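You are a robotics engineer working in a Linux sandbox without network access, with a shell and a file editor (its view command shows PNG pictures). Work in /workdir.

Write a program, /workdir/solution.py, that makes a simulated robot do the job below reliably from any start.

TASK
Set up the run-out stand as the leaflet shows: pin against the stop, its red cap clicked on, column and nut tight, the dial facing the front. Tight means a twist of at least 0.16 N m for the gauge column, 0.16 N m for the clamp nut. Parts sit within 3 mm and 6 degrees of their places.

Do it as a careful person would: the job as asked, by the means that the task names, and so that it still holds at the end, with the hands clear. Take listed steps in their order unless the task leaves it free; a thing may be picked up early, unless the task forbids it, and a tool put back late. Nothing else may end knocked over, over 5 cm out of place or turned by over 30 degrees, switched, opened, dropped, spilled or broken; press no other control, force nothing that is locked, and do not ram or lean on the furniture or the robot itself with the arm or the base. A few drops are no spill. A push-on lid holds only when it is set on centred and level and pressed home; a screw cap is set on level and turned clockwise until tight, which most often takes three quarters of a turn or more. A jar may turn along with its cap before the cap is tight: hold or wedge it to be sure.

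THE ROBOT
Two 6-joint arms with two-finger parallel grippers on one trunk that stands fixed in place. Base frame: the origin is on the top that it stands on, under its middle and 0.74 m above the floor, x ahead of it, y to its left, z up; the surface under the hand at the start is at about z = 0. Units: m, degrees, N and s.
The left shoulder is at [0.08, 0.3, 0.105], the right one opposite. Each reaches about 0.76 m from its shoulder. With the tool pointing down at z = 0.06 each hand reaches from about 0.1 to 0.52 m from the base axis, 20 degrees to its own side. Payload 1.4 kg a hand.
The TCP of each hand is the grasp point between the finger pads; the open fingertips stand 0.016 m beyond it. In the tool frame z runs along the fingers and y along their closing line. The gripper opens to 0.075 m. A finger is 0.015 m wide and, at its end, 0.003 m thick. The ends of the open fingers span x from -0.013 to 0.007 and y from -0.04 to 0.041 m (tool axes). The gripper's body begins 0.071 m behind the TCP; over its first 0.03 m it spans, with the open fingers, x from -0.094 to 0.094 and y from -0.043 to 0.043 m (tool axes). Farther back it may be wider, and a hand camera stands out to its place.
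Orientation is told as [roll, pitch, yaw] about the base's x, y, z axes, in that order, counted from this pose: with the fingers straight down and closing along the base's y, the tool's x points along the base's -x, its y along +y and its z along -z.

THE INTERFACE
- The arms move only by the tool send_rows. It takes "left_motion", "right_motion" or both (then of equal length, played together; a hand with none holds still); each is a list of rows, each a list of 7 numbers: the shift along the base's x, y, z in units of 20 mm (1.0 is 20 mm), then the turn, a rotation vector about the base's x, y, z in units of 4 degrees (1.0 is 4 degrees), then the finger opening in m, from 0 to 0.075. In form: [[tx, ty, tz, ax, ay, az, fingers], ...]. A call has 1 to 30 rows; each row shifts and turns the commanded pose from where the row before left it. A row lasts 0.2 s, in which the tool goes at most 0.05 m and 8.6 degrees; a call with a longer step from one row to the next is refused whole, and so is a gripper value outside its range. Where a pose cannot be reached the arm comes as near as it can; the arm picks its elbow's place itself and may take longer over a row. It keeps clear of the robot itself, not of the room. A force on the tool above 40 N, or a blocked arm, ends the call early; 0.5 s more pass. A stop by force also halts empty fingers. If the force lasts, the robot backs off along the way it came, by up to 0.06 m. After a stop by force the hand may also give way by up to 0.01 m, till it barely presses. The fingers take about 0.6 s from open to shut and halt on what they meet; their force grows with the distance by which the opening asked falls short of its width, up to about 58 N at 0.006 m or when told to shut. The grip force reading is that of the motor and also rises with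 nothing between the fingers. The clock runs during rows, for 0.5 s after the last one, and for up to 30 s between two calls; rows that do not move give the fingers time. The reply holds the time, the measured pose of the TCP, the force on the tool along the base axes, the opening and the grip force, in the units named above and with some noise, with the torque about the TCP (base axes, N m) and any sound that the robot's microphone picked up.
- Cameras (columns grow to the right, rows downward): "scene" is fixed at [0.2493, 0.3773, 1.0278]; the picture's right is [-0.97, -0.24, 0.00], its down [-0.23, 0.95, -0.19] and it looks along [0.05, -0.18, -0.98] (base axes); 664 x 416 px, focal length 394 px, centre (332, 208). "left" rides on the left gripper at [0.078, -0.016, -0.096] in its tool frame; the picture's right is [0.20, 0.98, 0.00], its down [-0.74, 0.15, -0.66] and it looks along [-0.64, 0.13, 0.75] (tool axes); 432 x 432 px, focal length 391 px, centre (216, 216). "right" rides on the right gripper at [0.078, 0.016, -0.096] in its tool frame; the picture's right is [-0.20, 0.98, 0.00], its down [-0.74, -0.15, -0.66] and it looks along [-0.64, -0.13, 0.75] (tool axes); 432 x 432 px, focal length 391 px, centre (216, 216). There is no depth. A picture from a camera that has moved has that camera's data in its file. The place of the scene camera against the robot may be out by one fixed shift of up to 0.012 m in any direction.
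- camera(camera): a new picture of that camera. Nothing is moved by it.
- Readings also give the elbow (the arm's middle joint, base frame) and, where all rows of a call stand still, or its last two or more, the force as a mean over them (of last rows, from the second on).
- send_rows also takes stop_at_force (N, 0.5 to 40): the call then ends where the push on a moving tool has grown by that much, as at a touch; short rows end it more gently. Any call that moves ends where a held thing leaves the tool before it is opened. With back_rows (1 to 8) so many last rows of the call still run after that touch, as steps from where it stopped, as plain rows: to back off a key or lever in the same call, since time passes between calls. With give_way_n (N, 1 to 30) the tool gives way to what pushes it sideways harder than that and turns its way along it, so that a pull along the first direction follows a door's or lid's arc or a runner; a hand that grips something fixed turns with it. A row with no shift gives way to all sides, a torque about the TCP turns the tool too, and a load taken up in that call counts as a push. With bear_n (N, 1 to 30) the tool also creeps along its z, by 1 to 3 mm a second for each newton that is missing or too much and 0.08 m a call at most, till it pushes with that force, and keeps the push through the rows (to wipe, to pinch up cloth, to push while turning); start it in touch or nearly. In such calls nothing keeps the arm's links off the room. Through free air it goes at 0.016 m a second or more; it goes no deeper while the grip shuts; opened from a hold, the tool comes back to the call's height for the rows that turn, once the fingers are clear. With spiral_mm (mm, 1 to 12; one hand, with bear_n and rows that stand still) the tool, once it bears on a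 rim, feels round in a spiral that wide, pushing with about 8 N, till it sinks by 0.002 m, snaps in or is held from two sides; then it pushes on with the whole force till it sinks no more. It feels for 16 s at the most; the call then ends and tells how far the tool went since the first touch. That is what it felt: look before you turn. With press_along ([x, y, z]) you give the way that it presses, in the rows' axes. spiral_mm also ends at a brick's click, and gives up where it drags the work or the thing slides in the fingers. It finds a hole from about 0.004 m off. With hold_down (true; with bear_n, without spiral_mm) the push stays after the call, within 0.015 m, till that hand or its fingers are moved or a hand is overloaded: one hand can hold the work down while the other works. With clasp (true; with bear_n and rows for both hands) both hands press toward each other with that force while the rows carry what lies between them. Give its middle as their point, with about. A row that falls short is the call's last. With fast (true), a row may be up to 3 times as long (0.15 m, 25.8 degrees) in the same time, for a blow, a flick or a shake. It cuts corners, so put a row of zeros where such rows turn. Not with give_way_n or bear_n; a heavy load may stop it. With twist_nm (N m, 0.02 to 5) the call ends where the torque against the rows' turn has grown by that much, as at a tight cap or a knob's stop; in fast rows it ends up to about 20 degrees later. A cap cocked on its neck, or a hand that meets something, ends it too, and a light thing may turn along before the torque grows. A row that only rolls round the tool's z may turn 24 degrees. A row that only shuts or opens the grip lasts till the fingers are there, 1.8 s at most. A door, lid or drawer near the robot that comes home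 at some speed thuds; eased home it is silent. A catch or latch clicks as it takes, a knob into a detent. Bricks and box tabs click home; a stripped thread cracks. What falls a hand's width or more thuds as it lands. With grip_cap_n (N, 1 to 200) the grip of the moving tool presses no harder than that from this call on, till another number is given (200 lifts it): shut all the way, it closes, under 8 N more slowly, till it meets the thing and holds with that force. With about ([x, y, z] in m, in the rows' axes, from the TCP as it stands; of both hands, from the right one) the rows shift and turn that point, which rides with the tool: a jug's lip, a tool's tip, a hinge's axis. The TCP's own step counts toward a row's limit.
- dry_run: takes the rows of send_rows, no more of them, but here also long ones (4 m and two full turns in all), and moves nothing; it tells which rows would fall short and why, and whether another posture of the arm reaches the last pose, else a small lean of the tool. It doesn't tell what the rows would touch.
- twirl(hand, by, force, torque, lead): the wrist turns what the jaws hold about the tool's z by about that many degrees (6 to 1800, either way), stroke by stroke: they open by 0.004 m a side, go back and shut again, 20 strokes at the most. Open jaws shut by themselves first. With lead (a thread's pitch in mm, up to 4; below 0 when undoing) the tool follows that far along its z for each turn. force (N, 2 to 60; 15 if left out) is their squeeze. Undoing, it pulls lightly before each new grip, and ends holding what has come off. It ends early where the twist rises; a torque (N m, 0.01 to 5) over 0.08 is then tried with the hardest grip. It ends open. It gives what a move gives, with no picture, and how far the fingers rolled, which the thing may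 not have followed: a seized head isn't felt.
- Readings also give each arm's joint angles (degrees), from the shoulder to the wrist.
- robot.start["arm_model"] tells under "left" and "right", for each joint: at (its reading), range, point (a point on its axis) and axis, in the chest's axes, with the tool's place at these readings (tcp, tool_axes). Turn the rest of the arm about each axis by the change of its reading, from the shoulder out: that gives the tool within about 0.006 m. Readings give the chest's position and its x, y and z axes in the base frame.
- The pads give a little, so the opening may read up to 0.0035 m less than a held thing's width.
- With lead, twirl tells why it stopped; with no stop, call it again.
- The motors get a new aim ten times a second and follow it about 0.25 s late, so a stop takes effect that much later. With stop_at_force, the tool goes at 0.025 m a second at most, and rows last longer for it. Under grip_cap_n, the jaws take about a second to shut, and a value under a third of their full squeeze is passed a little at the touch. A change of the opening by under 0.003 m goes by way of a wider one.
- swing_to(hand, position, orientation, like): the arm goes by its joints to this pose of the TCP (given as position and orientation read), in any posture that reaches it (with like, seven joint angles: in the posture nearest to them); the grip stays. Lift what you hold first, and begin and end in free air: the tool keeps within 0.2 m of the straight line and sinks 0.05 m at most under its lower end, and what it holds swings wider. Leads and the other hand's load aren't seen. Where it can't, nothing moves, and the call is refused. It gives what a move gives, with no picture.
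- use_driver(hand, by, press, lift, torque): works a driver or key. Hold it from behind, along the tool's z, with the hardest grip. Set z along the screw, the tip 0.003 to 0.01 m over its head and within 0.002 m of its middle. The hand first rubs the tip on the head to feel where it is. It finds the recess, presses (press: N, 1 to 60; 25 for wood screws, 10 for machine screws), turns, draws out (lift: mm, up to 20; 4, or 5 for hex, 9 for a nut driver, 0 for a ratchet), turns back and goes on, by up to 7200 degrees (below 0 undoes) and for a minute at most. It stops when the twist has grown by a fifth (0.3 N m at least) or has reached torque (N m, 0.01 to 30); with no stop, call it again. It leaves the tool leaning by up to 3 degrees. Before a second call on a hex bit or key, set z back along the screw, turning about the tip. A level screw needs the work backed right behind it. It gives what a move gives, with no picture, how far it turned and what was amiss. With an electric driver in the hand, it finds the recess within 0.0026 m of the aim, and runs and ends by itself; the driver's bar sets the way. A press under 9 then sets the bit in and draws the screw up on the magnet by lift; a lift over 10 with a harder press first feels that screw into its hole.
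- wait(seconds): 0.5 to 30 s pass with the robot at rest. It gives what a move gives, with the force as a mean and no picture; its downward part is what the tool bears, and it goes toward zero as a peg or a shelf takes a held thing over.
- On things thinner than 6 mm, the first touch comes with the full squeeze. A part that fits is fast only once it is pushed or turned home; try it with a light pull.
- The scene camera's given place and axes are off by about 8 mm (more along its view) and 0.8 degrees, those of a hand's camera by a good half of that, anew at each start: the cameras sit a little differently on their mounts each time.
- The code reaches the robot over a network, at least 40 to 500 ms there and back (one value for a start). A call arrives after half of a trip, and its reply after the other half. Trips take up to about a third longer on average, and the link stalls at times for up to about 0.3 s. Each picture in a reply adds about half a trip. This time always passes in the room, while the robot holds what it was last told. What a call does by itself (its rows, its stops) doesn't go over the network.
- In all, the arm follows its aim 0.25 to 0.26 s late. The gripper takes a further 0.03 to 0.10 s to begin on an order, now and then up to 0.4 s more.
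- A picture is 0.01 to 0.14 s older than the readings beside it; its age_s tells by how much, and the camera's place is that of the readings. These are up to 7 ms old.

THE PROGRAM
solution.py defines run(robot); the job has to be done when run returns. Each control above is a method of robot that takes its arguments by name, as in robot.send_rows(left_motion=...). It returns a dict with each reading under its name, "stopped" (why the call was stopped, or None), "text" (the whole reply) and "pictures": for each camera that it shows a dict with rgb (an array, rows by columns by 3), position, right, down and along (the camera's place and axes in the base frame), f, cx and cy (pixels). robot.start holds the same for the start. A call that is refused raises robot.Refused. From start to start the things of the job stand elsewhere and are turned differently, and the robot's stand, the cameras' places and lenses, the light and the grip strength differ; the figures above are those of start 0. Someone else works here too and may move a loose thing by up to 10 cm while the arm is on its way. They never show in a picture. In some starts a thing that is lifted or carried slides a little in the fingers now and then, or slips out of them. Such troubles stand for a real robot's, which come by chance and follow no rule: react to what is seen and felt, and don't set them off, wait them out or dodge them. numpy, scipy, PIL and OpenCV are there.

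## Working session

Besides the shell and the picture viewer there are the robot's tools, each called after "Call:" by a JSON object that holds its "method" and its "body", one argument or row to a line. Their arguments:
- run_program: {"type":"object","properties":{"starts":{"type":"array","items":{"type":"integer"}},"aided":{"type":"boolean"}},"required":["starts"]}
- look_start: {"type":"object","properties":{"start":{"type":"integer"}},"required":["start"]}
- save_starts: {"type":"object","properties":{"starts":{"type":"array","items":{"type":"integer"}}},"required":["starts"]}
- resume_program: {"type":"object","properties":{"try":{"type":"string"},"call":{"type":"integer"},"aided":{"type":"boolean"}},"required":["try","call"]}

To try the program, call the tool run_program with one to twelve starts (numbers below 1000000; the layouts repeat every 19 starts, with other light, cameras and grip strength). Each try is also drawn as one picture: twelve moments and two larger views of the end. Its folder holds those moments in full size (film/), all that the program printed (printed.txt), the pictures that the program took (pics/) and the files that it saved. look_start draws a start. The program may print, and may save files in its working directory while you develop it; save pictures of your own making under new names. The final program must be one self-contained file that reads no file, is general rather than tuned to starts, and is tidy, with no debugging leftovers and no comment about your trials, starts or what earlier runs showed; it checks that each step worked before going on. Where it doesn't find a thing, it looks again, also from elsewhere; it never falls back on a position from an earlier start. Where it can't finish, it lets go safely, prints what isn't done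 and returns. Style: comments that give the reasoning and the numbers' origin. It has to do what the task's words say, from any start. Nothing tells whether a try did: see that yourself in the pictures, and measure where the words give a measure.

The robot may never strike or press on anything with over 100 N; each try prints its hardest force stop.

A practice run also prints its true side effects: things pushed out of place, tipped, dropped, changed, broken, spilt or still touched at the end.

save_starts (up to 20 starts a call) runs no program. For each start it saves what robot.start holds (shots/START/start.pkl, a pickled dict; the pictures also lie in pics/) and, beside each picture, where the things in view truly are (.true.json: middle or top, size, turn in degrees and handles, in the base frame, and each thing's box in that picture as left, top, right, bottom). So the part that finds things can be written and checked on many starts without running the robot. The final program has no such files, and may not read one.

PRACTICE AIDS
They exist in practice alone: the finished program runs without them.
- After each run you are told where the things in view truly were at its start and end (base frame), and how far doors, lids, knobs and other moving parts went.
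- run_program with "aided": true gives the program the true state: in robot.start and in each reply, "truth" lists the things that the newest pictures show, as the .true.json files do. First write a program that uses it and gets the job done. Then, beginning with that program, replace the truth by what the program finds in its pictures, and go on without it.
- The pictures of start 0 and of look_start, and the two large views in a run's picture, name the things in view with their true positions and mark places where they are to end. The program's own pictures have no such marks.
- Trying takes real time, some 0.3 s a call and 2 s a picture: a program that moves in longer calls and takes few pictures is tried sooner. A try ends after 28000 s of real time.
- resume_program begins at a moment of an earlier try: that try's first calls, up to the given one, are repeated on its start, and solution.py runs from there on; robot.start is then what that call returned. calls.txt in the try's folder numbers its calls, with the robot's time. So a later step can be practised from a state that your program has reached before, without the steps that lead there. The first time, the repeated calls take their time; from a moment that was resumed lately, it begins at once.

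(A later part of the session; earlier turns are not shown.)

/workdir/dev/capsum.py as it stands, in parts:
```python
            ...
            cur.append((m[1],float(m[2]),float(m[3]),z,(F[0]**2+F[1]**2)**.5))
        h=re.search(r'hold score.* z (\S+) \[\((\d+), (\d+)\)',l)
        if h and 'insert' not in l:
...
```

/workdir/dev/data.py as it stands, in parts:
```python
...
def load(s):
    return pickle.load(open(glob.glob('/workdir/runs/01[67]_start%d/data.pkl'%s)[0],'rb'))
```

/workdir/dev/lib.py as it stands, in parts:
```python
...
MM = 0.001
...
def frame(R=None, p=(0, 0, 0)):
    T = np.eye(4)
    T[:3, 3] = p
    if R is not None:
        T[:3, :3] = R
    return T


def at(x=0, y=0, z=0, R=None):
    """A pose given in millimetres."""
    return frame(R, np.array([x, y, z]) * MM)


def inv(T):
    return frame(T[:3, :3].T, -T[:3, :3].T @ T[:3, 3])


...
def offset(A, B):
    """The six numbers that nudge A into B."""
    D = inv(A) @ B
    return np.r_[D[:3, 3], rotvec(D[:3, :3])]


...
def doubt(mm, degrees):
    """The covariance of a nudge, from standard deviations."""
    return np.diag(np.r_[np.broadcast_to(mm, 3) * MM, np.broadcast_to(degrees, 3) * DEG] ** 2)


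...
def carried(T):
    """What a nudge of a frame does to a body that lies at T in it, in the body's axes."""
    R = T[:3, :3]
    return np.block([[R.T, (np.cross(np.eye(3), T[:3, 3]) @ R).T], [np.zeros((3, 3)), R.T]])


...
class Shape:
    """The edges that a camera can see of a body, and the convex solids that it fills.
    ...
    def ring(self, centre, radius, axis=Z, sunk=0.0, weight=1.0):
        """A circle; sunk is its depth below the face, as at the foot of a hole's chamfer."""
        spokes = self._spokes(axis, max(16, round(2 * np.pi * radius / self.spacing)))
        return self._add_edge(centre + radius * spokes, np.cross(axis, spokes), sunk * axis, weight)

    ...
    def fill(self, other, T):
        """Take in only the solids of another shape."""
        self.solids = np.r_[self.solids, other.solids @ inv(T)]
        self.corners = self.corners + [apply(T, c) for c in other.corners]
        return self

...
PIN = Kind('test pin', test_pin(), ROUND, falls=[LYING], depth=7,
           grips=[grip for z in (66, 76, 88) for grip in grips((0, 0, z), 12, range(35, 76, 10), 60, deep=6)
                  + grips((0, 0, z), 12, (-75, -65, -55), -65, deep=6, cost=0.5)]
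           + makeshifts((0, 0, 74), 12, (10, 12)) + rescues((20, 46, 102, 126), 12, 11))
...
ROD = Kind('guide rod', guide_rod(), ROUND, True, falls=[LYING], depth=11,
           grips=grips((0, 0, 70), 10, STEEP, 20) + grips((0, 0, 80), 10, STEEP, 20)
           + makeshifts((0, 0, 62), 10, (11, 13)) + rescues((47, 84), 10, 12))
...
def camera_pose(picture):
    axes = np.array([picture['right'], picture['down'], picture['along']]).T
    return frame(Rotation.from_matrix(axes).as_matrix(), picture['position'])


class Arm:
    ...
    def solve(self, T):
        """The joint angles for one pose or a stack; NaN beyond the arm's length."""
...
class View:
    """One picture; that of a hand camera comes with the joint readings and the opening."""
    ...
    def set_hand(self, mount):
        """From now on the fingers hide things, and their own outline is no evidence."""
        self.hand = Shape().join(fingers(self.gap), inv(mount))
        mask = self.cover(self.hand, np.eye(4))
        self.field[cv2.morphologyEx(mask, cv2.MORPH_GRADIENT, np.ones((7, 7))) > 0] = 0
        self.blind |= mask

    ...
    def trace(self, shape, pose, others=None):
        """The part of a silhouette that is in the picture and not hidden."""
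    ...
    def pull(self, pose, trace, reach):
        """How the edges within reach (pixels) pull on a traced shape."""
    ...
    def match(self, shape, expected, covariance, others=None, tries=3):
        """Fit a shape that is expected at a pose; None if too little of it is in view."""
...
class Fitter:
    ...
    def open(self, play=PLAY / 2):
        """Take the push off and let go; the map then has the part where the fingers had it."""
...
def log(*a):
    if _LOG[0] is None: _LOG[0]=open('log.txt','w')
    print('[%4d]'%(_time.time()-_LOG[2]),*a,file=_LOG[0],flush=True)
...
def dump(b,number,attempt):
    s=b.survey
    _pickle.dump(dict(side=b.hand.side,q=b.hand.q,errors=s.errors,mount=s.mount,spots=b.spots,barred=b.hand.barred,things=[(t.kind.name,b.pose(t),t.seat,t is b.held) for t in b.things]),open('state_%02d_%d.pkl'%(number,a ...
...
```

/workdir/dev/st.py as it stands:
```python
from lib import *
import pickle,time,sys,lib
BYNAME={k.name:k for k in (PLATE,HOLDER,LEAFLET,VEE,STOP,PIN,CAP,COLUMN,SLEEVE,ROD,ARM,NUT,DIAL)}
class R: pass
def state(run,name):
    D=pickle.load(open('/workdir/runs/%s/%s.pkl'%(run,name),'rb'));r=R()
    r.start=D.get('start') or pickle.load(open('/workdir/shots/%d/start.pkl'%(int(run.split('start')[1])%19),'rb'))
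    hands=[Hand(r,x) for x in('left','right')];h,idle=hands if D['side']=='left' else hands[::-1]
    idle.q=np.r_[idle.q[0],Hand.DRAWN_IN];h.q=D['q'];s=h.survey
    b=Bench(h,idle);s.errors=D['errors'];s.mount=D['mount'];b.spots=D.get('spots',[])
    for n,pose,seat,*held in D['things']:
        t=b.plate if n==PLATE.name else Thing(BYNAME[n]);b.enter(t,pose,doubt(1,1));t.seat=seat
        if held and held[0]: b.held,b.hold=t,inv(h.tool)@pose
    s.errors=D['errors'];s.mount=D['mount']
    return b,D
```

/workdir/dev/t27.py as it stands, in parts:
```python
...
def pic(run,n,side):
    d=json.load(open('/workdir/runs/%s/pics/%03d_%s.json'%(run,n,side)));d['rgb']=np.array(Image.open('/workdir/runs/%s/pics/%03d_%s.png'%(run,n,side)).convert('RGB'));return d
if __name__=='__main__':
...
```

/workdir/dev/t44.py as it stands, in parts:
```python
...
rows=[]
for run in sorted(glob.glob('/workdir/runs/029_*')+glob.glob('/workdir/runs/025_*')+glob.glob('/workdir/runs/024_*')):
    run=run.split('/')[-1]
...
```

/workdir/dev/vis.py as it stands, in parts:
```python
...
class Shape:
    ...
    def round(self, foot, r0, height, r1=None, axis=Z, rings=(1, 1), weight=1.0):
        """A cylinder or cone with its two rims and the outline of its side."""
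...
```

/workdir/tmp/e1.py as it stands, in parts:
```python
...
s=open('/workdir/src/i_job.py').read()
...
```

View /workdir/tmp/m.png

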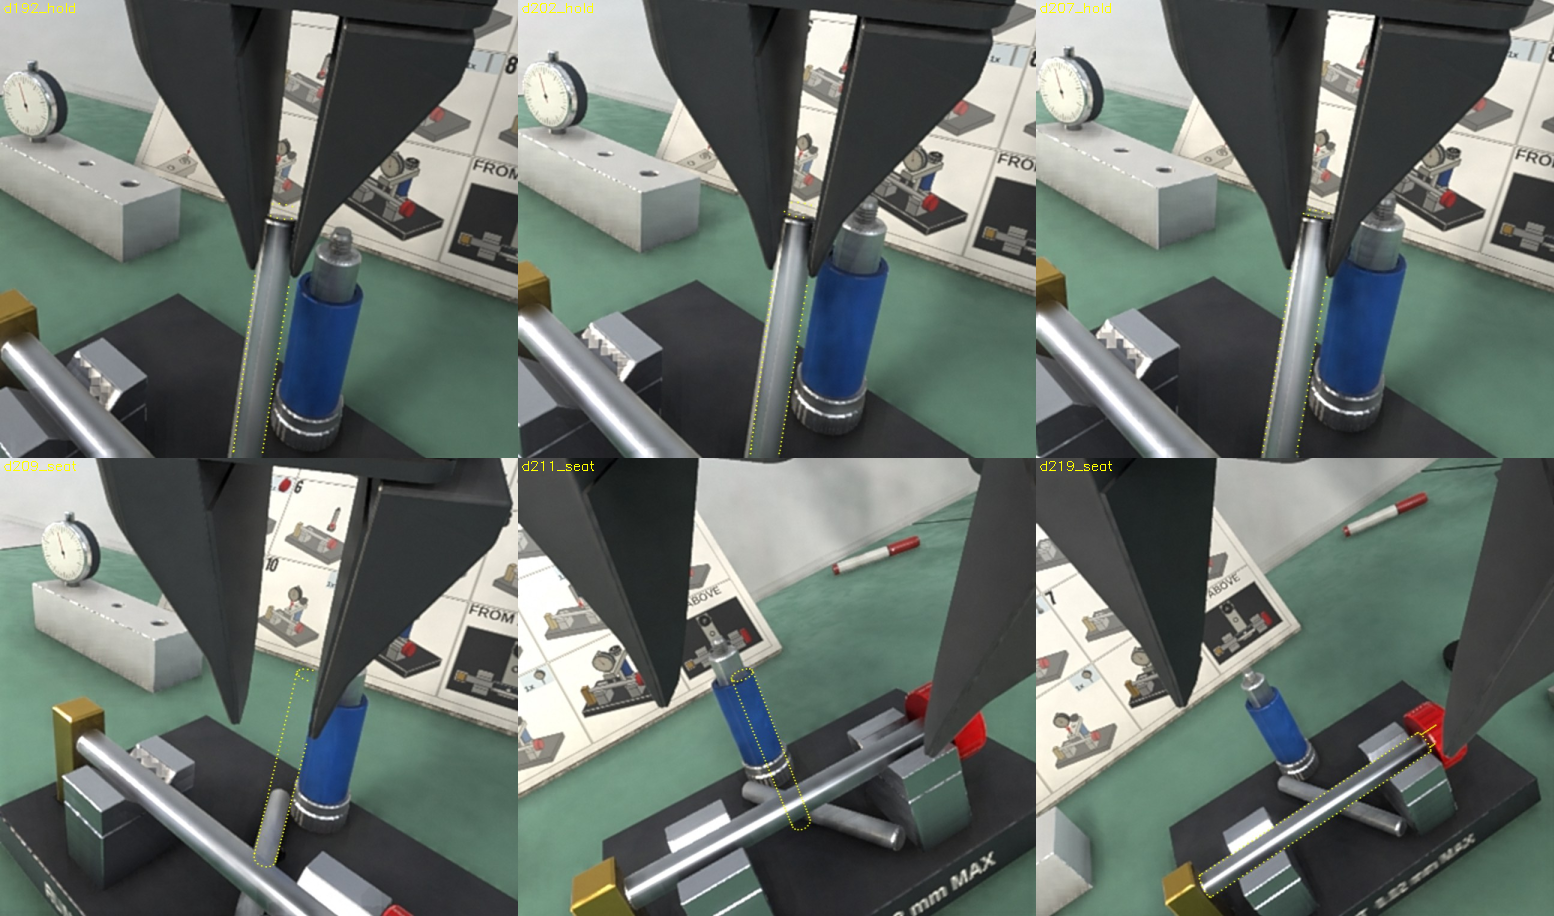

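```bash
cd /workdir/runs; cat 030_start5/pics/$(ls 030_start5/pics | sed -n 300p | sed 's/png/json/') | head -c 900; echo; ls 030_start5/pics | wc -l; sed -n '500,506p' 030_start5/calls.txt | cut -c1-200; grep -h -E "seat (red cap|clamp nut|dial gauge|gauge arm)" 02[459]_*/log.txt 030_*/log.txt | awk '{for(i=1;i<=NF;i++){if($i=="seat")k=$(i+1)" "$(i+2); if($i=="score")s=$(i+1)}; print k, int(s*10)/10}' | sort | uniq -c | awk '{k=$2" "$3; r[k]=r[k]" "$4":"$1} END{for(k in r) print k, r[k]}'; grep -h "pick guide rod" 029_*/log.txt 030_*/log.txt | cut -c24-62 | sort | uniq -c;  grep -h "pick test pin" 029_*/log.txt 030_*/log.txt | cut -c23-62 | sort | uniq -c; grep -H SLID 02[459]_*/log.txt 030_*/log.txt | cut -c1-140
```

```text
{"position": [0.1984, 0.265, 0.1451], "right": [0.5252, 0.8398, -0.1378], "down": [0.3288, -0.0508, 0.9431], "along": [0.785, -0.5406, -0.3027], "f": 390.6, "cx": 216.0, "cy": 216.0, "age_s": 0.034}
376
500 861.7 s send_rows
501 862.8 s swing_to
502 864.3 s send_rows
503 866.6 s send_rows
504 867.3 s dry_run
505 872.7 s send_rows
506 874.2 s send_rows
red cap  0.1:2 0.2:3 0.5:1 0.7:5 0.8:182 0.9:11
dial gauge  0.6:1 0.7:13 0.8:141 0.9:2
gauge arm  0.6:3 0.7:91 0.8:131 0.9:4
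clamp nut  0.7:3 0.8:32
      1 [ 0.  0. 70.] [180.  20. 180.] [ 7. 41.
      1 [ 0.  0. 70.] [180.  20. 180.] [-1. 37.
      1 [ 0.  0. 70.] [180.  20. 180.] [-7. 30.
      1 [ 0.  0. 70.] [180.  20. 180.] [55. 13.
      1 [ 0.  0. 70.] [180.  40. 180.] [-9. 28.
      1 [ 0.  0. 80.] [180.  20. 180.] [ 4. 39.
      1 [ 0.  0. 80.] [180.  20. 180.] [ 5. 38.
      1 [ 0.  0. 80.] [180.  20. 180.] [ 8. 39.
      1 [ 0.  0. 80.] [180.  20. 180.] [ 9. 30.
      1 [ 0.  0. 80.] [180.  20. 180.] [ 9. 31.
      2 [ 0.  0. 80.] [180.  20. 180.] [-2. 33.
      1 [ 0.  0. 80.] [180.  20. 180.] [69. 10.
      1 [ 0.  0. 80.] [180.  20. 180.] [70.  7.
      1 [ 0.  0. 80.] [180.  30. 180.] [ -2.  3
      1 [ 0.  0. 80.] [180.  30. 180.] [ 0. 36.
      1 [ 0.  0. 80.] [180.  30. 180.] [ 0. 37.
      1 [ 0.  0. 80.] [180.  30. 180.] [-3. 32.
      1 [ 0.  0. 80.] [180.  30. 180.] [-4. 34.
      1 [ 0.  0. 80.] [180.  40. 180.] [-9. 28.
      1 [ 5.4  0.  68.5] [180. -65. 180.] [ 32. 
      2 [ 5.4  0.  78.5] [180. -65. 180.] [ 19. 
      1 [ 5.4  0.  78.5] [180. -65. 180.] [ 21. 
      1 [ 5.4  0.  78.5] [180. -65. 180.] [ 22. 
      1 [ 5.4  0.  78.5] [180. -65. 180.] [ 23. 
      2 [ 5.4  0.  78.5] [180. -65. 180.] [ 25. 
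      1 [ 5.4  0.  78.5] [180. -65. 180.] [ 31. 
      1 [ 5.4  0.  78.5] [180. -65. 180.] [-26. 
      1 [ 5.4  0.  78.5] [180. -65. 180.] [-27. 
      1 [ 5.4  0.  78.5] [180. -65. 180.] [-41. 
      1 [-5.4  0.  68.5] [180.  65. 180.] [ 48. 
      2 [-5.8  0.  77.6] [180.  75. 180.] [  5. 
      1 [-5.8  0.  77.6] [180.  75. 180.] [  7. 
      1 [-5.8  0.  77.6] [180.  75. 180.] [ 19. 
      1 [-5.8  0.  77.6] [180.  75. 180.] [ 27. 
      1 [-5.8  0.  77.6] [180.  75. 180.] [ 75. 
      1 [-5.8  0.  77.6] [180.  75. 180.] [ 80. 
024_start1/log.txt:[ 913]   hold score 0.83 len 91 [ 1.82  0.05 -0.57 -0.5  -1.   -0.19] SLID tilt 1.7 z 41.8 [(0, 41)] 67
024_start1/log.txt:[ 999]   hold score 0.81 len 71 [ 0.66  0.09 -2.01  0.14 -0.15  0.35] SLID tilt 88.5 z 78.4 [(89, 79)] 77
024_start1/log.txt:[1154]   hold score 0.82 len 64 [ 3.14  0.09 -7.15 -0.16 -0.99  0.13] SLID tilt 90.3 z 69.5 [(92, 67)] 95
024_start1/log.txt:[1235]   hold score 0.77 len 136 [ 1.2   0.03 -1.96 -0.47 -0.18  0.  ] SLID tilt 0.4 z 80.2 [(1, 82)] 107
024_start1/log.txt:[1509]   hold score 0.77 len 98 [ 2.53  0.26 -4.18 -0.02 -0.89 -0.01] SLID tilt 1.1 z 39.6 [(0, 36)] 117
024_start1/log.txt:[1664]   hold score 0.65 len 146 [ 3.43  0.23 -2.81  0.63 -1.53 -0.54] SLID tilt 2.8 z 22.1 [(1, 20)] 134
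024_start1/log.txt:[1687]   hold score 0.75 len 147 [ 1.28 -0.15 -0.79  0.34 -1.68  0.1 ] SLID tilt 1.9 z 133.0 [(3, 132)] 135
024_start1/log.txt:[1765]   hold score 0.86 len 75 [ 1.64  0.23 -2.86  0.33  2.23 -0.01] SLID tilt 2.5 z 25.4 [(0, 23)] 146
024_start11/log.txt:[ 886]   hold score 0.89 len 62 [ 1.68  0.05 -2.7   0.08  2.08 -0.38] SLID tilt 91.7 z 82.7 [(90, 82)] 77
024_start11/log.txt:[ 955]   hold score 0.88 len 90 [ 1.96  0.28 -3.26 -0.42 -0.23  0.02] SLID tilt 0.5 z 24.8 [(0, 23)] 86
024_start11/log.txt:[1029]   hold score 0.92 len 72 [-2.99 -0.16  4.94  0.07 -1.5  -0.01] SLID tilt 89.2 z 50.9 [(90, 56)] 90
024_start11/log.txt:[1314]   hold score 0.88 len 77 [ 1.91  0.05 -2.51  0.05  2.08 -0.09] SLID tilt 90.1 z 34.8 [(92, 35)] 118
024_start11/log.txt:[2415]   hold score 0.82 len 81 [ 8.08  0.16 -1.8  -0.11  1.53 -0.1 ] SLID tilt 177.0 z 35.8 [(178, 36)] 142
024_start12/log.txt:[1125]   hold score 0.82 len 89 [ 2.25  0.28 -2.23 -0.08 -0.1   0.  ] SLID tilt 1.0 z 27.4 [(0, 23)] 93
024_start13/log.txt:[1043]   hold score 0.86 len 59 [ 1.43  0.44 -2.88  0.19 -0.72 -0.39] SLID tilt 1.4 z 24.1 [(0, 22)] 84
024_start13/log.txt:[1591]   hold score 0.72 len 202 [ 1.97  0.14 -1.31  0.63 -0.92  0.07] SLID tilt 1.3 z 24.5 [(0, 22)] 121
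024_start14/log.txt:[ 814]   hold score 0.76 len 104 [-0.98 -0.37 -4.93 -0.5   5.81 -0.17] SLID tilt 5.5 z 49.5 [(0, 45)] 64
024_start14/log.txt:[ 913]   hold score 0.85 len 63 [-1.13 -0.38 -3.39  0.13  0.49 -0.02] SLID tilt 1.0 z 134.1 [(1, 133)] 79
024_start14/log.txt:[ 934]   hold score 0.81 len 63 [ 2.59 -0.08  0.61 -0.16  3.34  0.66] SLID tilt 92.5 z 79.9 [(89, 82)] 80
024_start14/log.txt:[1643]   hold score 0.80 len 201 [ 0.76  0.05 -1.32  0.44 -0.07 -0.1 ] SLID tilt 0.8 z 20.9 [(1, 20)] 126
024_start15/log.txt:[ 886]   hold score 0.79 len 100 [-1.93 -0.23 -4.31 -0.37  6.56  0.55] SLID tilt 5.4 z 50.2 [(1, 45)] 63
024_start15/log.txt:[1145]   hold score 0.82 len 83 [-1.22 -0.08  0.41  0.59 -0.08 -0.  ] SLID tilt 0.4 z 68.8 [(0, 67)] 103
024_start15/log.txt:[1753]   hold score 0.81 len 60 [ 0.03  0.01 -1.37 -0.12  1.52  0.04] SLID tilt 2.4 z 67.7 [(1, 70)] 145
024_start15/log.txt:[1935]   hold score 0.85 len 80 [-1.07  0.07 -0.81  0.4   3.06 -0.07] SLID tilt 3.9 z 136.4 [(1, 136)] 174
024_start15/log.txt:[2385]   hold score 0.70 len 202 [ 1.2  -0.05 -2.7   0.45 -0.29 -0.33] SLID tilt 0.6 z 173.6 [(1, 174)] 189
024_start16/log.txt:[ 751]   hold score 0.87 len 82 [ 1.23  0.01 -1.3  -0.54 -1.04 -0.48] SLID tilt 1.9 z 66.1 [(0, 66)] 67
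024_start16/log.txt:[ 760]   hold score 0.88 len 63 [ 2.99 -0.03 12.94  0.22 -0.86  0.15] SLID tilt 0.5 z 42.7 [(1, 42)] 69
024_start16/log.txt:[ 768]   hold score 0.91 len 102 [-0.21 -0.01  0.22 -0.2  -0.51 -0.  ] SLID tilt 0.3 z 57.1 [(1, 57)] 71
024_start16/log.txt:[ 862]   hold score 0.58 len 82 [ 1.21  0.13 -0.65 -0.23 -7.11 -0.41] SLID tilt 94.4 z 67.0 [(98, 71)] 86
024_start16/log.txt:[ 873]   hold score 0.63 len 77 [ 0.77  0.07  0.74 -0.05 -5.32 -0.07] SLID tilt 94.2 z 67.7 [(97, 72)] 88
024_start16/log.txt:[ 900]   hold score 0.64 len 65 [ 0.73  0.07 -1.33  0.14 -3.99  0.75] SLID tilt 92.8 z 62.0 [(98, 70)] 90
024_start16/log.txt:[ 926]   hold score 0.64 len 76 [-1.1  -0.02  1.23 -0.12 -8.35 -0.89] SLID tilt 95.2 z 71.7 [(98, 74)] 97
024_start16/log.txt:[ 973]   hold score 0.65 len 79 [-3.06 -0.14 -1.02  0.04 -6.07  0.38] SLID tilt 94.7 z 75.3 [(98, 76)] 102
024_start16/log.txt:[1002]   hold score 0.80 len 88 [-0.87 -0.    0.33 -0.02 -7.12  0.17] SLID tilt 95.5 z 74.4 [(97, 75)] 108
024_start16/log.txt:[1015]   hold score 0.62 len 74 [ 0.97  0.09  1.02 -0.1  -4.32  0.32] SLID tilt 93.7 z 71.2 [(96, 72)] 110
024_start16/log.txt:[1171]   hold score 0.49 len 91 [ 0.05  0.18 -2.47 -0.23 -6.2  -0.35] SLID tilt 97.0 z 77.2 [(99, 79)] 125
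024_start16/log.txt:[1252]   hold score 0.63 len 89 [-6.53 -0.4  -2.6  -0.06 -3.2  -0.44] SLID tilt 88.6 z 66.3 [(98, 70)] 136
024_start16/log.txt:[1599]   hold score 0.85 len 80 [ 1.1   0.09 -2.63 -0.08 -0.1  -0.11] SLID tilt 66.2 z 49.8 [(66, 49)] 153
024_start16/log.txt:[2119]   hold score 0.86 len 95 [ 1.72  0.46 -4.86  0.13  0.69 -0.04] SLID tilt 1.3 z 44.0 [(0, 38)] 190
024_start16/log.txt:[2226]   hold score 0.90 len 75 [-0.49  0.07 -2.31 -0.17 -0.39  0.06] SLID tilt 0.8 z 74.0 [(0, 73)] 202
024_start16/log.txt:[2281]   hold score 0.83 len 189 [ 1.07  0.01 -3.27 -0.27  0.63 -0.38] SLID tilt 1.0 z 136.6 [(1, 136)] 208
024_start4/log.txt:[ 745]   hold score 0.73 len 163 [ 1.32  0.06 -1.44  0.53  0.1  -0.07] SLID tilt 0.3 z 31.9 [(0, 31)] 57
024_start4/log.txt:[ 799]   hold score 0.83 len 95 [ 1.36 -0.14 -0.86 -0.79 -1.58 -0.68] SLID tilt 1.4 z 42.6 [(1, 42)] 67
024_start4/log.txt:[ 862]   hold score 0.91 len 67 [-1.45  0.16 -1.66 -0.13  1.07  0.25] SLID tilt 1.4 z 132.0 [(0, 131)] 80
024_start4/log.txt:[ 955]   hold score 0.78 len 69 [ 3.91  0.14 -6.39 -0.12  0.12  0.04] SLID tilt 89.9 z 64.8 [(90, 62)] 95
024_start4/log.txt:[1331]   hold score 0.84 len 96 [ 0.83  0.28 -2.82  0.01  0.4  -0.  ] SLID tilt 0.8 z 39.9 [(0, 37)] 118
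024_start4/log.txt:[1440]   hold score 0.90 len 80 [ 0.55  0.05  0.88 -0.15  0.7   0.05] SLID tilt 0.4 z 74.1 [(1, 74)] 130
024_start4/log.txt:[1479]   hold score 0.84 len 180 [ 1.36  0.04 -2.61  0.05  0.59 -0.33] SLID tilt 0.6 z 24.8 [(0, 22)] 135
024_start5/log.txt:[1086]   hold score 0.89 len 86 [ 1.65  0.15 -1.21 -0.39 -3.01 -0.95] SLID tilt 0.1 z 65.2 [(2, 66)] 74
024_start5/log.txt:[1143]   hold score 0.76 len 79 [ 0.71  0.23 -2.2   0.23 -1.58  0.65] SLID tilt 2.6 z 129.9 [(2, 129)] 82
024_start5/log.txt:[1294]   hold score 0.87 len 83 [ 0.79  0.2  -2.65 -0.23 -0.8   0.  ] SLID tilt 0.9 z 22.9 [(1, 19)] 96
024_start5/log.txt:[2021]   hold score 0.79 len 186 [ 1.15  0.02 -2.47  0.21 -0.57 -0.12] SLID tilt 1.1 z 25.6 [(0, 22)] 150
025_start0/log.txt:[1213]   hold score 0.54 len 165 [-2.58 -0.19 20.51 -0.63  2.28 -1.13] SLID tilt 3.8 z 52.7 [(4, 51), (0, 20)] 60
025_start0/log.txt:[1221]   hold score 0.70 len 164 [-1.18  0.18  1.93  0.75 -1.57 -0.4 ] SLID tilt 2.3 z 53.6 [(2, 52), (0, 20)] 62
025_start0/log.txt:[1432]   hold score 0.90 len 49 [-1.   -0.   -0.51  0.24  3.44 -0.24] SLID tilt 4.3 z 56.0 [(1, 57)] 101
025_start0/log.txt:[1472]   hold score 0.78 len 65 [ 4.18  0.12  0.68 -0.03  0.66 -0.04] SLID tilt 1.5 z 127.0 [(1, 127)] 109
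025_start10/log.txt:[1127]   hold score 0.78 len 85 [-0.77 -0.24 -7.75 -0.61  9.79  0.66] SLID tilt 10.8 z 73.6 [(1, 69)] 73
025_start10/log.txt:[1167]   hold score 0.83 len 62 [ 2.24  0.07  4.93  0.64 -7.95 -0.1 ] SLID tilt 7.8 z 44.3 [(8, 46)] 81
025_start10/log.txt:[1833]   hold score 0.78 len 95 [-0.03 -0.11 -2.63 -0.18  1.63  0.17] SLID tilt 1.1 z 140.5 [(1, 142)] 141
025_start11/log.txt:[1149]   hold score 0.90 len 65 [ 1.59  0.07 -3.89  0.01  2.39 -0.13] SLID tilt 92.6 z 81.2 [(91, 81)] 80
025_start11/log.txt:[1852]   hold score 0.82 len 79 [11.71  0.48  9.27 -1.99 -1.86  0.71] SLID tilt 2.7 z 71.6 [(3, 70)] 134
025_start17/log.txt:[1100]   hold score 0.92 len 58 [ 0.02  0.05 -0.18  0.27  3.29  0.04] SLID tilt 5.4 z 57.3 [(3, 57)] 76
025_start17/log.txt:[1341]   hold score 0.85 len 59 [ 2.54  0.16 -4.42 -0.02 -0.08 -0.07] SLID tilt 89.6 z 61.9 [(90, 60)] 107
025_start18/log.txt:[1027]   hold score 0.92 len 47 [ 0.76  0.13 -1.   -0.02  1.29 -0.09] SLID tilt 2.8 z 59.5 [(4, 60)] 69
025_start18/log.txt:[1173]   hold score 0.59 len 51 [-1.16 -0.39  1.56  0.54  8.96 -0.33] SLID tilt 8.7 z 21.9 [(0, 23)] 94
025_start18/log.txt:[1186]   hold score 0.80 len 66 [ 3.83  0.33 -7.01 -0.26 -8.97  0.11] SLID tilt 80.2 z 63.8 [(81, 61)] 95
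025_start2/log.txt:[ 991]   hold score 0.30 len 165 [ -0.42  -0.03  -6.36  -0.05 -17.33   0.19] SLID tilt 15.6 z 64.1 [(0, 43), (78, 40)] 68
025_start2/log.txt:[ 996]   hold score 0.36 len 160 [ -1.38  -0.13  10.16  -0.07 -12.66  -0.16] SLID tilt 28.4 z 56.0 [(0, 43), (78, 40)] 69
025_start2/log.txt:[3502]   hold score 0.76 len 195 [-2.51 -0.24 -2.43  3.3  -1.94 -1.97] SLID tilt 0.7 z 162.8 [(2, 164)] 246
025_start3/log.txt:[1374]   hold score 0.86 len 60 [ 1.74  0.12 -3.8  -0.12 -0.61  0.04] SLID tilt 90.0 z 61.2 [(91, 59)] 85
025_start3/log.txt:[1813]   hold score 0.63 len 89 [ 0.08 -0.07 -0.21  1.11  9.35 -0.41] SLID tilt 9.2 z 107.2 [(0, 109)] 111
025_start3/log.txt:[1825]   hold score 0.60 len 81 [-2.35  0.29 -3.65 -0.78 -6.44  0.43] SLID tilt 6.1 z 86.2 [(9, 83)] 112
025_start3/log.txt:[1840]   hold score 0.75 len 82 [ 0.67  0.12  3.2  -0.22 -1.47  0.09] SLID tilt 1.4 z 70.1 [(3, 70)] 114
025_start6/log.txt:[ 960]   hold score 0.85 len 169 [ 1.02  0.03  7.75  0.21 -4.1   0.16] SLID tilt 4.2 z 56.3 [(4, 56), (0, 20)] 49
025_start6/log.txt:[ 969]   hold score 0.81 len 165 [-2.67 -0.12  3.21  0.15  2.17  0.14] SLID tilt 2.2 z 52.6 [(3, 51), (0, 20)] 51
025_start6/log.txt:[1243]   hold score 0.81 len 62 [ 0.82  0.49 -4.54 -0.19 -0.56 -0.07] SLID tilt 1.0 z 24.6 [(1, 22)] 93
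025_start7/log.txt:[1058]   hold score 0.70 len 171 [-1.06 -0.07 12.73 -0.09 -0.19  0.01] SLID tilt 0.5 z 21.6 [(0, 20)] 55
025_start7/log.txt:[1358]   hold score 0.81 len 64 [ 2.44  0.19 -4.63 -0.01 -0.   -0.07] SLID tilt 89.9 z 64.3 [(90, 63)] 95
025_start7/log.txt:[1448]   hold score 0.49 len 145 [ 2.32 -0.66 15.43  1.94 -5.89 -0.33] SLID tilt 8.9 z 71.7 [(10, 56)] 103
025_start7/log.txt:[1511]   hold score 0.71 len 139 [ 1.15  0.05  9.68  0.22  0.23 -0.04] SLID tilt 0.6 z 46.8 [(0, 45)] 118
025_start8/log.txt:[1852]   hold score 0.30 len 77 [ 7.04  0.24 -5.   -0.2   6.07 -0.13] SLID tilt 7.8 z 75.6 [(66, 65)] 175
025_start8/log.txt:[2708]   hold score 0.78 len 52 [12.45 -0.13 -2.04  0.11 -8.57  0.16] SLID tilt 114.4 z 41.8 [(66, 46)] 202
025_start8/log.txt:[2717]   hold score 0.94 len 56 [  1.31   0.03   0.41  -0.03 -10.76  -0.07] SLID tilt 99.9 z 77.9 [(80, 79)] 203
025_start8/log.txt:[2727]   hold score 0.90 len 57 [  0.44  -0.    -0.46   0.04 -10.32   0.33] SLID tilt 100.7 z 69.2 [(77, 76)] 205
025_start8/log.txt:[2749]   hold score 0.64 len 61 [ -0.99  -0.08  -2.49  -0.   -13.62   0.25] SLID tilt 119.0 z 35.5 [(64, 38)] 207
025_start8/log.txt:[2791]   hold score 0.92 len 60 [ 7.28 -0.16 -2.73  0.08 -9.58  0.46] SLID tilt 96.7 z 72.2 [(85, 71)] 220
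025_start8/log.txt:[2800]   hold score 0.89 len 65 [ 0.67  0.06  0.88 -0.   -9.39 -0.13] SLID tilt 98.3 z 69.2 [(83, 69)] 222
025_start8/log.txt:[2825]   hold score 0.80 len 66 [-1.95  0.09  3.47  0.08 -8.63 -0.37] SLID tilt 93.0 z 65.2 [(83, 68)] 226
025_start8/log.txt:[2850]   hold score 0.86 len 59 [ 1.38  0.05 -1.77 -0.13 -4.9   0.17] SLID tilt 95.3 z 18.4 [(85, 15)] 229
025_start8/log.txt:[2904]   hold score 0.96 len 62 [  7.8   -0.17  -1.81   0.09 -10.1    0.48] SLID tilt 97.2 z 71.6 [(84, 70)] 244
025_start8/log.txt:[2913]   hold score 0.91 len 63 [ 0.54  0.11  1.11 -0.05 -8.31 -0.05] SLID tilt 97.1 z 69.0 [(83, 69)] 246
025_start8/log.txt:[2942]   hold score 0.83 len 75 [-4.95  0.09  1.75  0.1  -9.63 -0.4 ] SLID tilt 93.7 z 66.3 [(83, 68)] 251
025_start8/log.txt:[2994]   hold score 0.81 len 65 [ 1.37  0.11 -1.96 -0.07  0.26 -0.04] SLID tilt 89.2 z 81.3 [(90, 81)] 262
025_start8/log.txt:[3009]   hold score 0.92 len 63 [ 0.83  0.02  0.75 -0.01 -7.94 -0.07] SLID tilt 94.1 z 70.4 [(85, 71)] 268
025_start8/log.txt:[3034]   hold score 0.92 len 65 [ 0.3   0.05  1.09 -0.01 -9.41 -0.18] SLID tilt 96.3 z 71.0 [(81, 71)] 273
025_start8/log.txt:[3080]   hold score 0.88 len 68 [ 0.6   0.08  0.8  -0.09 -8.96  0.12] SLID tilt 95.5 z 69.1 [(81, 69)] 281
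025_start9/log.txt:[1169]   hold score 0.82 len 77 [ 2.05  0.1  -0.85 -0.35  0.29 -0.46] SLID tilt 0.9 z 57.9 [(1, 59)] 66
029_start1/log.txt:[ 682]   hold score 0.81 len 58 [ 1.38  0.11 -1.57 -0.11  0.07 -0.14] SLID tilt 88.8 z 79.3 [(90, 80)] 72
029_start1/log.txt:[ 735]   hold score 0.83 len 62 [ 2.1   0.09 -6.28 -0.03 -0.3  -0.02] SLID tilt 88.7 z 65.4 [(90, 63)] 80
029_start1/log.txt:[1219]   hold score 0.73 len 172 [ 1.37  0.09 -3.52  0.54  0.48  0.05] SLID tilt 1.7 z 134.9 [(1, 135)] 149
029_start10/log.txt:[ 784]   hold score 0.75 len 100 [ 2.97 -0.01 -2.06  0.25 -0.97  0.04] SLID tilt 0.5 z 68.9 [(1, 70)] 77
029_start11/log.txt:[ 702]   hold score 0.92 len 50 [ 2.71  0.15 -0.45  0.2   6.01 -1.  ] SLID tilt 94.7 z 71.8 [(89, 72)] 76
029_start11/log.txt:[ 707]   hold score 0.88 len 64 [-1.78 -0.18 -1.76 -0.08 -4.18  0.73] SLID tilt 85.2 z 71.9 [(84, 71)] 78
029_start12/log.txt:[1311]   hold score 0.80 len 165 [-3.23 -0.12  7.22  0.07  0.31  0.24] SLID tilt 1.1 z 13.4 [(0, 8)] 132
029_start14/log.txt:[ 575]   hold score 0.72 len 154 [ 0.03  0.06 10.76 -0.02 -0.03 -0.25] SLID tilt 0.4 z 22.2 [(0, 20), (0, 20)] 47
029_start14/log.txt:[ 725]   hold score 0.83 len 103 [-0.96 -0.57 -4.75 -1.    9.09  1.12] SLID tilt 9.6 z 69.0 [(1, 68)] 70
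029_start14/log.txt:[ 767]   hold score 0.85 len 90 [ 3.22  0.11  3.15  0.47 -3.48 -0.01] SLID tilt 3.6 z 50.9 [(9, 54)] 83
029_start14/log.txt:[ 817]   hold score 0.83 len 60 [-0.12 -0.41 -3.3   0.12  0.2   0.11] SLID tilt 0.7 z 135.7 [(1, 134)] 95
029_start14/log.txt:[1029]   hold score 0.59 len 158 [ 2.85  0.   10.04 -0.19 -0.01  0.07] SLID tilt 0.5 z 45.8 [(0, 45)] 120
029_start14/log.txt:[1354]   hold score 0.88 len 59 [ 0.67 -0.16 -2.99 -0.13  0.28  0.04] SLID tilt 0.7 z 67.0 [(0, 70)] 150
029_start18/log.txt:[ 739]   hold score 0.60 len 47 [-0.95 -0.34  1.32  0.58  8.72 -0.33] SLID tilt 8.2 z 21.7 [(0, 23)] 85
029_start18/log.txt:[ 749]   hold score 0.83 len 62 [ 4.05  0.29 -6.87 -0.23 -8.96  0.05] SLID tilt 80.3 z 66.6 [(81, 64)] 86
029_start18/log.txt:[1075]   hold score 0.82 len 83 [ 1.11  0.87 -6.85  1.96  2.2  -1.18] SLID tilt 2.5 z 116.7 [(2, 116)] 114
029_start5/log.txt:[ 861]   hold score 0.87 len 57 [ 0.09  0.01 -2.27 -0.19 -1.47  0.22] SLID tilt 87.2 z 60.7 [(89, 59)] 81
029_start5/log.txt:[1321]   hold score 0.80 len 80 [-0.83 -0.03  0.02 -0.13  1.48  0.07] SLID tilt 3.0 z 77.7 [(3, 78)] 129
029_start7/log.txt:[ 825]   hold score 0.75 len 96 [ 4.54  0.64 -1.82  1.02  7.62 -0.53] SLID tilt 9.0 z 70.6 [(3, 68)] 71
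029_start7/log.txt:[ 857]   hold score 0.77 len 103 [ 1.56 -0.16  3.72 -1.25 -6.99  0.4 ] SLID tilt 4.9 z 57.3 [(4, 59)] 79
029_start7/log.txt:[ 969]   hold score 0.83 len 64 [ 2.58  0.19 -4.85  0.09 -0.24 -0.14] SLID tilt 89.8 z 61.7 [(90, 61)] 94
029_start8/log.txt:[1120]   hold score 0.87 len 94 [ 2.21  0.49 -5.04  0.08  0.89 -0.05] SLID tilt 1.5 z 154.6 [(3, 156)] 106
029_start8/log.txt:[1176]   hold score 0.73 len 76 [-1.19  0.06 -2.83  0.02  0.07 -0.01] SLID tilt 0.6 z 112.3 [(1, 111)] 114
029_start9/log.txt:[1003]   hold score 0.70 len 82 [ 0.67  0.13 -1.62  0.18  4.67 -0.28] SLID tilt 94.0 z 64.3 [(91, 63)] 109
029_start9/log.txt:[1315]   hold score 0.84 len 96 [ 1.18  0.36 -3.51  0.24  1.1  -0.05] SLID tilt 2.3 z 128.3 [(1, 131)] 131
030_start1/log.txt:[ 694]   hold score 0.70 len 63 [ 1.87  0.15 -1.07 -0.12  0.27 -0.15] SLID tilt 88.7 z 79.1 [(90, 80)] 80
030_start1/log.txt:[ 995]   hold score 0.78 len 98 [ 2.52  0.32 -4.85  0.21 -1.08 -0.04] SLID tilt 1.1 z 42.6 [(0, 39)] 109
030_start11/log.txt:[ 664]   hold score 0.88 len 55 [-3.85  0.28 -3.26  0.13 10.77 -0.85] SLID tilt 97.8 z 71.3 [(93, 72)] 78
030_start11/log.txt:[1130]   hold score 0.88 len 101 [ 2.45  0.27 -3.14 -0.   -1.15  0.  ] SLID tilt 0.1 z 144.6 [(0, 146)] 131
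030_start15/log.txt:[ 658]   hold score 0.79 len 109 [ 1.48 -0.05 -0.11 -0.43  4.84  0.41] SLID tilt 5.3 z 54.1 [(0, 58)] 68
030_start15/log.txt:[ 696]   hold score 0.78 len 107 [-1.29 -0.17 -3.65  3.09 -0.14  1.37] SLID tilt 0.9 z 58.4 [(2, 60)] 77
030_start15/log.txt:[ 753]   hold score 0.90 len 60 [-0.21 -0.28 -2.19  0.03  0.77  0.15] SLID tilt 1.5 z 135.9 [(0, 135)] 88
030_start15/log.txt:[1248]   hold score 0.61 len 85 [-1.05  0.13 -1.99 -0.95  8.55  0.34] SLID tilt 8.0 z 108.2 [(0, 106)] 153
030_start15/log.txt:[1256]   hold score 0.71 len 81 [-0.55 -0.17 -1.28  0.78 -7.43 -0.42] SLID tilt 6.7 z 82.1 [(8, 83)] 154
030_start17/log.txt:[ 750]   hold score 0.86 len 63 [ 2.56  0.19 -4.57  0.16 -0.14 -0.22] SLID tilt 90.4 z 63.0 [(91, 61)] 97
030_start18/log.txt:[ 772]   hold score 0.75 len 61 [ 0.93  0.01 -2.78  0.29 -1.22 -0.24] SLID tilt 89.5 z 61.9 [(91, 63)] 89
030_start5/log.txt:[1441]   hold score 0.82 len 65 [ 6.11 -0.17  9.66 -0.17 -2.84  0.11] SLID tilt 4.6 z 62.2 [(2, 59)] 176
030_start5/log.txt:[1667]   hold score 0.84 len 71 [ 0.9  -0.24  1.21 -0.44 13.6   0.23] SLID tilt 13.8 z 67.5 [(21, 68)] 207
030_start7/log.txt:[ 757]   hold score 0.86 len 71 [ 3.85  0.29 13.05 -0.67 -0.57  0.11] SLID tilt 0.4 z 41.9 [(0, 42)] 78
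030_start7/log.txt:[ 881]   hold score 0.84 len 61 [ 2.42  0.16 -4.8   0.   -0.35 -0.08] SLID tilt 89.7 z 62.1 [(91, 61)] 99
```

```bash
cd /workdir/runs; ls 030_start5/pics | sed -n '1,8p;300,304p'| tr '\n' ' '; grep -c camera 030_start5/calls.txt; grep camera 030_start5/calls.txt | sed -n '1,3p;146,150p'
```

```text
000_left.json 000_left.png 000_right.json 000_right.png 000_scene.json 000_scene.png 004_scene.json 004_scene.png 726_left.png 732_left.json 732_left.png 743_left.json 743_left.png 185
3 5.9 s camera
5 15.1 s camera
7 17.0 s camera
832 1279.3 s camera
835 1282.7 s camera
838 1291.3 s camera
841 1297.4 s camera
844 1303.3 s camera
```

```bash
cd /workdir; cat > dev/t50.py <<'E'
from st import *
import glob,re,json
from PIL import Image
lib.log=lambda *a:0
out=[]
for run in sorted(glob.glob('/workdir/runs/029_*')+glob.glob('/workdir/runs/030_*')+glob.glob('/workdir/runs/025_*')):
    L=open(run+'/log.txt').read();name=run.split('/')[-1]
    calls=[l.split() for l in open(run+'/calls.txt') if 'camera' in l]
    for kind,n in ((ROD,7),(PIN,3)):
        a=re.search(r'STEP %d .* t=(\d+)'%n,L);e=re.search(r'STEP %d .* t=(\d+)'%(n+1),L)
        if not a or not e: continue
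        seg=L[a.start():e.start()];m=re.findall(r'pick %s \[(.*?)\] \[(.*?)\]'%kind.name,seg)
        if len(m)!=1: continue
        g=frame(Rotation.from_euler('xyz',np.array(m[0][1].split(),float),degrees=True).as_matrix(),np.array(m[0][0].split(),float)*MM)
        holds=re.findall(r'hold score.*',seg);pre=len(re.findall(r'sight %s'%kind.name,seg[:seg.index('gripped')]))
        b,D=state(name,'state_%02d_0'%n);side=b.hand.side
        pics=[f for c in calls if int(a.group(1))<=float(c[1])<=int(e.group(1)) for f in ['%s/pics/%03d_%s.png'%(run,int(c[0])+1,side)] if glob.glob(f)]
        k=0
        for f in pics:
            p=json.load(open(f[:-3]+'json'));p['rgb']=np.array(Image.open(f))[...,:3]
            q=b.hand.arm.solve(camera_pose(p)@inv(b.hand.nominal));v=View(p,q,0.0089 if kind is ROD else 0.011);v.set_hand(b.survey.mount)
            hold=inv(g);spread=carried(hold)@doubt([2,0.4,2],[0.7,3,0.7])@carried(hold).T
            mt=v.match(kind.shape,inv(b.survey.mount)@hold,spread)
            if mt and mt.score>0.6: out.append((name,kind.name,f,q,b.survey.mount,hold,mt.pose,mt.score))
    print(name,len(out),end='; ',flush=True)
pickle.dump(out,open('holds.pkl','wb'))
E
cd tmp; python ../dev/t50.py 2>&1 | tail -3
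cat > ../dev/t51.py <<'E'
from st import *
import json
from PIL import Image
ends=Shape(1).ring((0,0,0.5),5).ring((0,0,93.5),5).fill(ROD.shape,np.eye(4))
runs=np.arange(-26,27,1.0)
for name,kn,f,q,mount,hold,pose,score in pickle.load(open('holds.pkl','rb')):
    if kn!=ROD.name: continue
    p=json.load(open(f[:-3]+'json'));p['rgb']=np.array(Image.open(f))[...,:3];v=View(p,q,0.0089);v.set_hand(mount)
    base=pose@at(0,0,-offset(inv(mount)@hold,pose)[2]/MM);E=[]
    for r in runs:
        T=base@at(0,0,r);tr=v.trace(ends,T)
        m=v.pull(T,tr,2) if len(tr[0])>3 else None
        E.append((m.score-0.45)*m.length if m else 0)
    E=np.array(E);i=E.argmax();near=abs(runs)<=4;j=np.where(near,E,-99).argmax();k=np.where(abs(runs-runs[i])>5,E,-99).argmax()
    print(name[1:],f[-12:-9],'z%d'%round(inv(hold)[2,3]/MM),'best %d %.0f'%(runs[i],E[i]),'near %d %.0f'%(runs[j],E[j]),'other %d %.0f'%(runs[k],E[k]))
E
python ../dev/t51.py | awk '{if($1!=p){printf "\n%s %s:",$1,$3}; p=$1; printf " (%s:%s|%s|%s:%s)",$5,$6,$9,$11,$12}'
```

```text
025_start0 0; 025_start10 1; 025_start11 1; 025_start12 1; 025_start17 1; 025_start18 2; 025_start2 2; 025_start3 3; 025_start6 3; 025_start7 3; 025_start8 3; 025_start9 3; 029_start1 3; 029_start10 5; 029_start11 5; 029_start12 5; 029_start14 6; 029_start17 7; 029_start18 7; 029_start2 8; 029_start5 9; 029_start7 10; 029_start8 11; 029_start9 11; 030_start1 11; 030_start11 11; 030_start15 11; 030_start17 11; 030_start18 11; 030_start5 19; 030_start7 19; 030_start8 19; 
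25_start18 z80: (3:7|7|-11:-3)
29_start10 z70: (0:2|2|-20:0)
29_start14 z80: (1:8|8|-14:-2)
30_start5 z80: (2:4|4|24:-1) (-12:4|2|-5:2) (-13:6|4|2:4) (0:5|5|-9:3) (-3:3|3|-13:3) (-3:3|3|-13:3) (0:6|6|-13:5)
```

```bash
cd /workdir; wc -l src/*.py; ls runs | tail -20
```

```text
   271 src/a_geometry.py
   215 src/b_parts.py
   172 src/c_arm.py
   208 src/d_view.py
   416 src/e_hand.py
   209 src/f_bench.py
   364 src/g_finder.py
   643 src/h_fitter.py
   138 src/i_job.py
  2636 total
029_start1
029_start10
029_start11
029_start12
029_start14
029_start17
029_start18
029_start2
029_start5
029_start7
029_start8
029_start9
030_start1
030_start11
030_start15
030_start17
030_start18
030_start5
030_start7
030_start8
```

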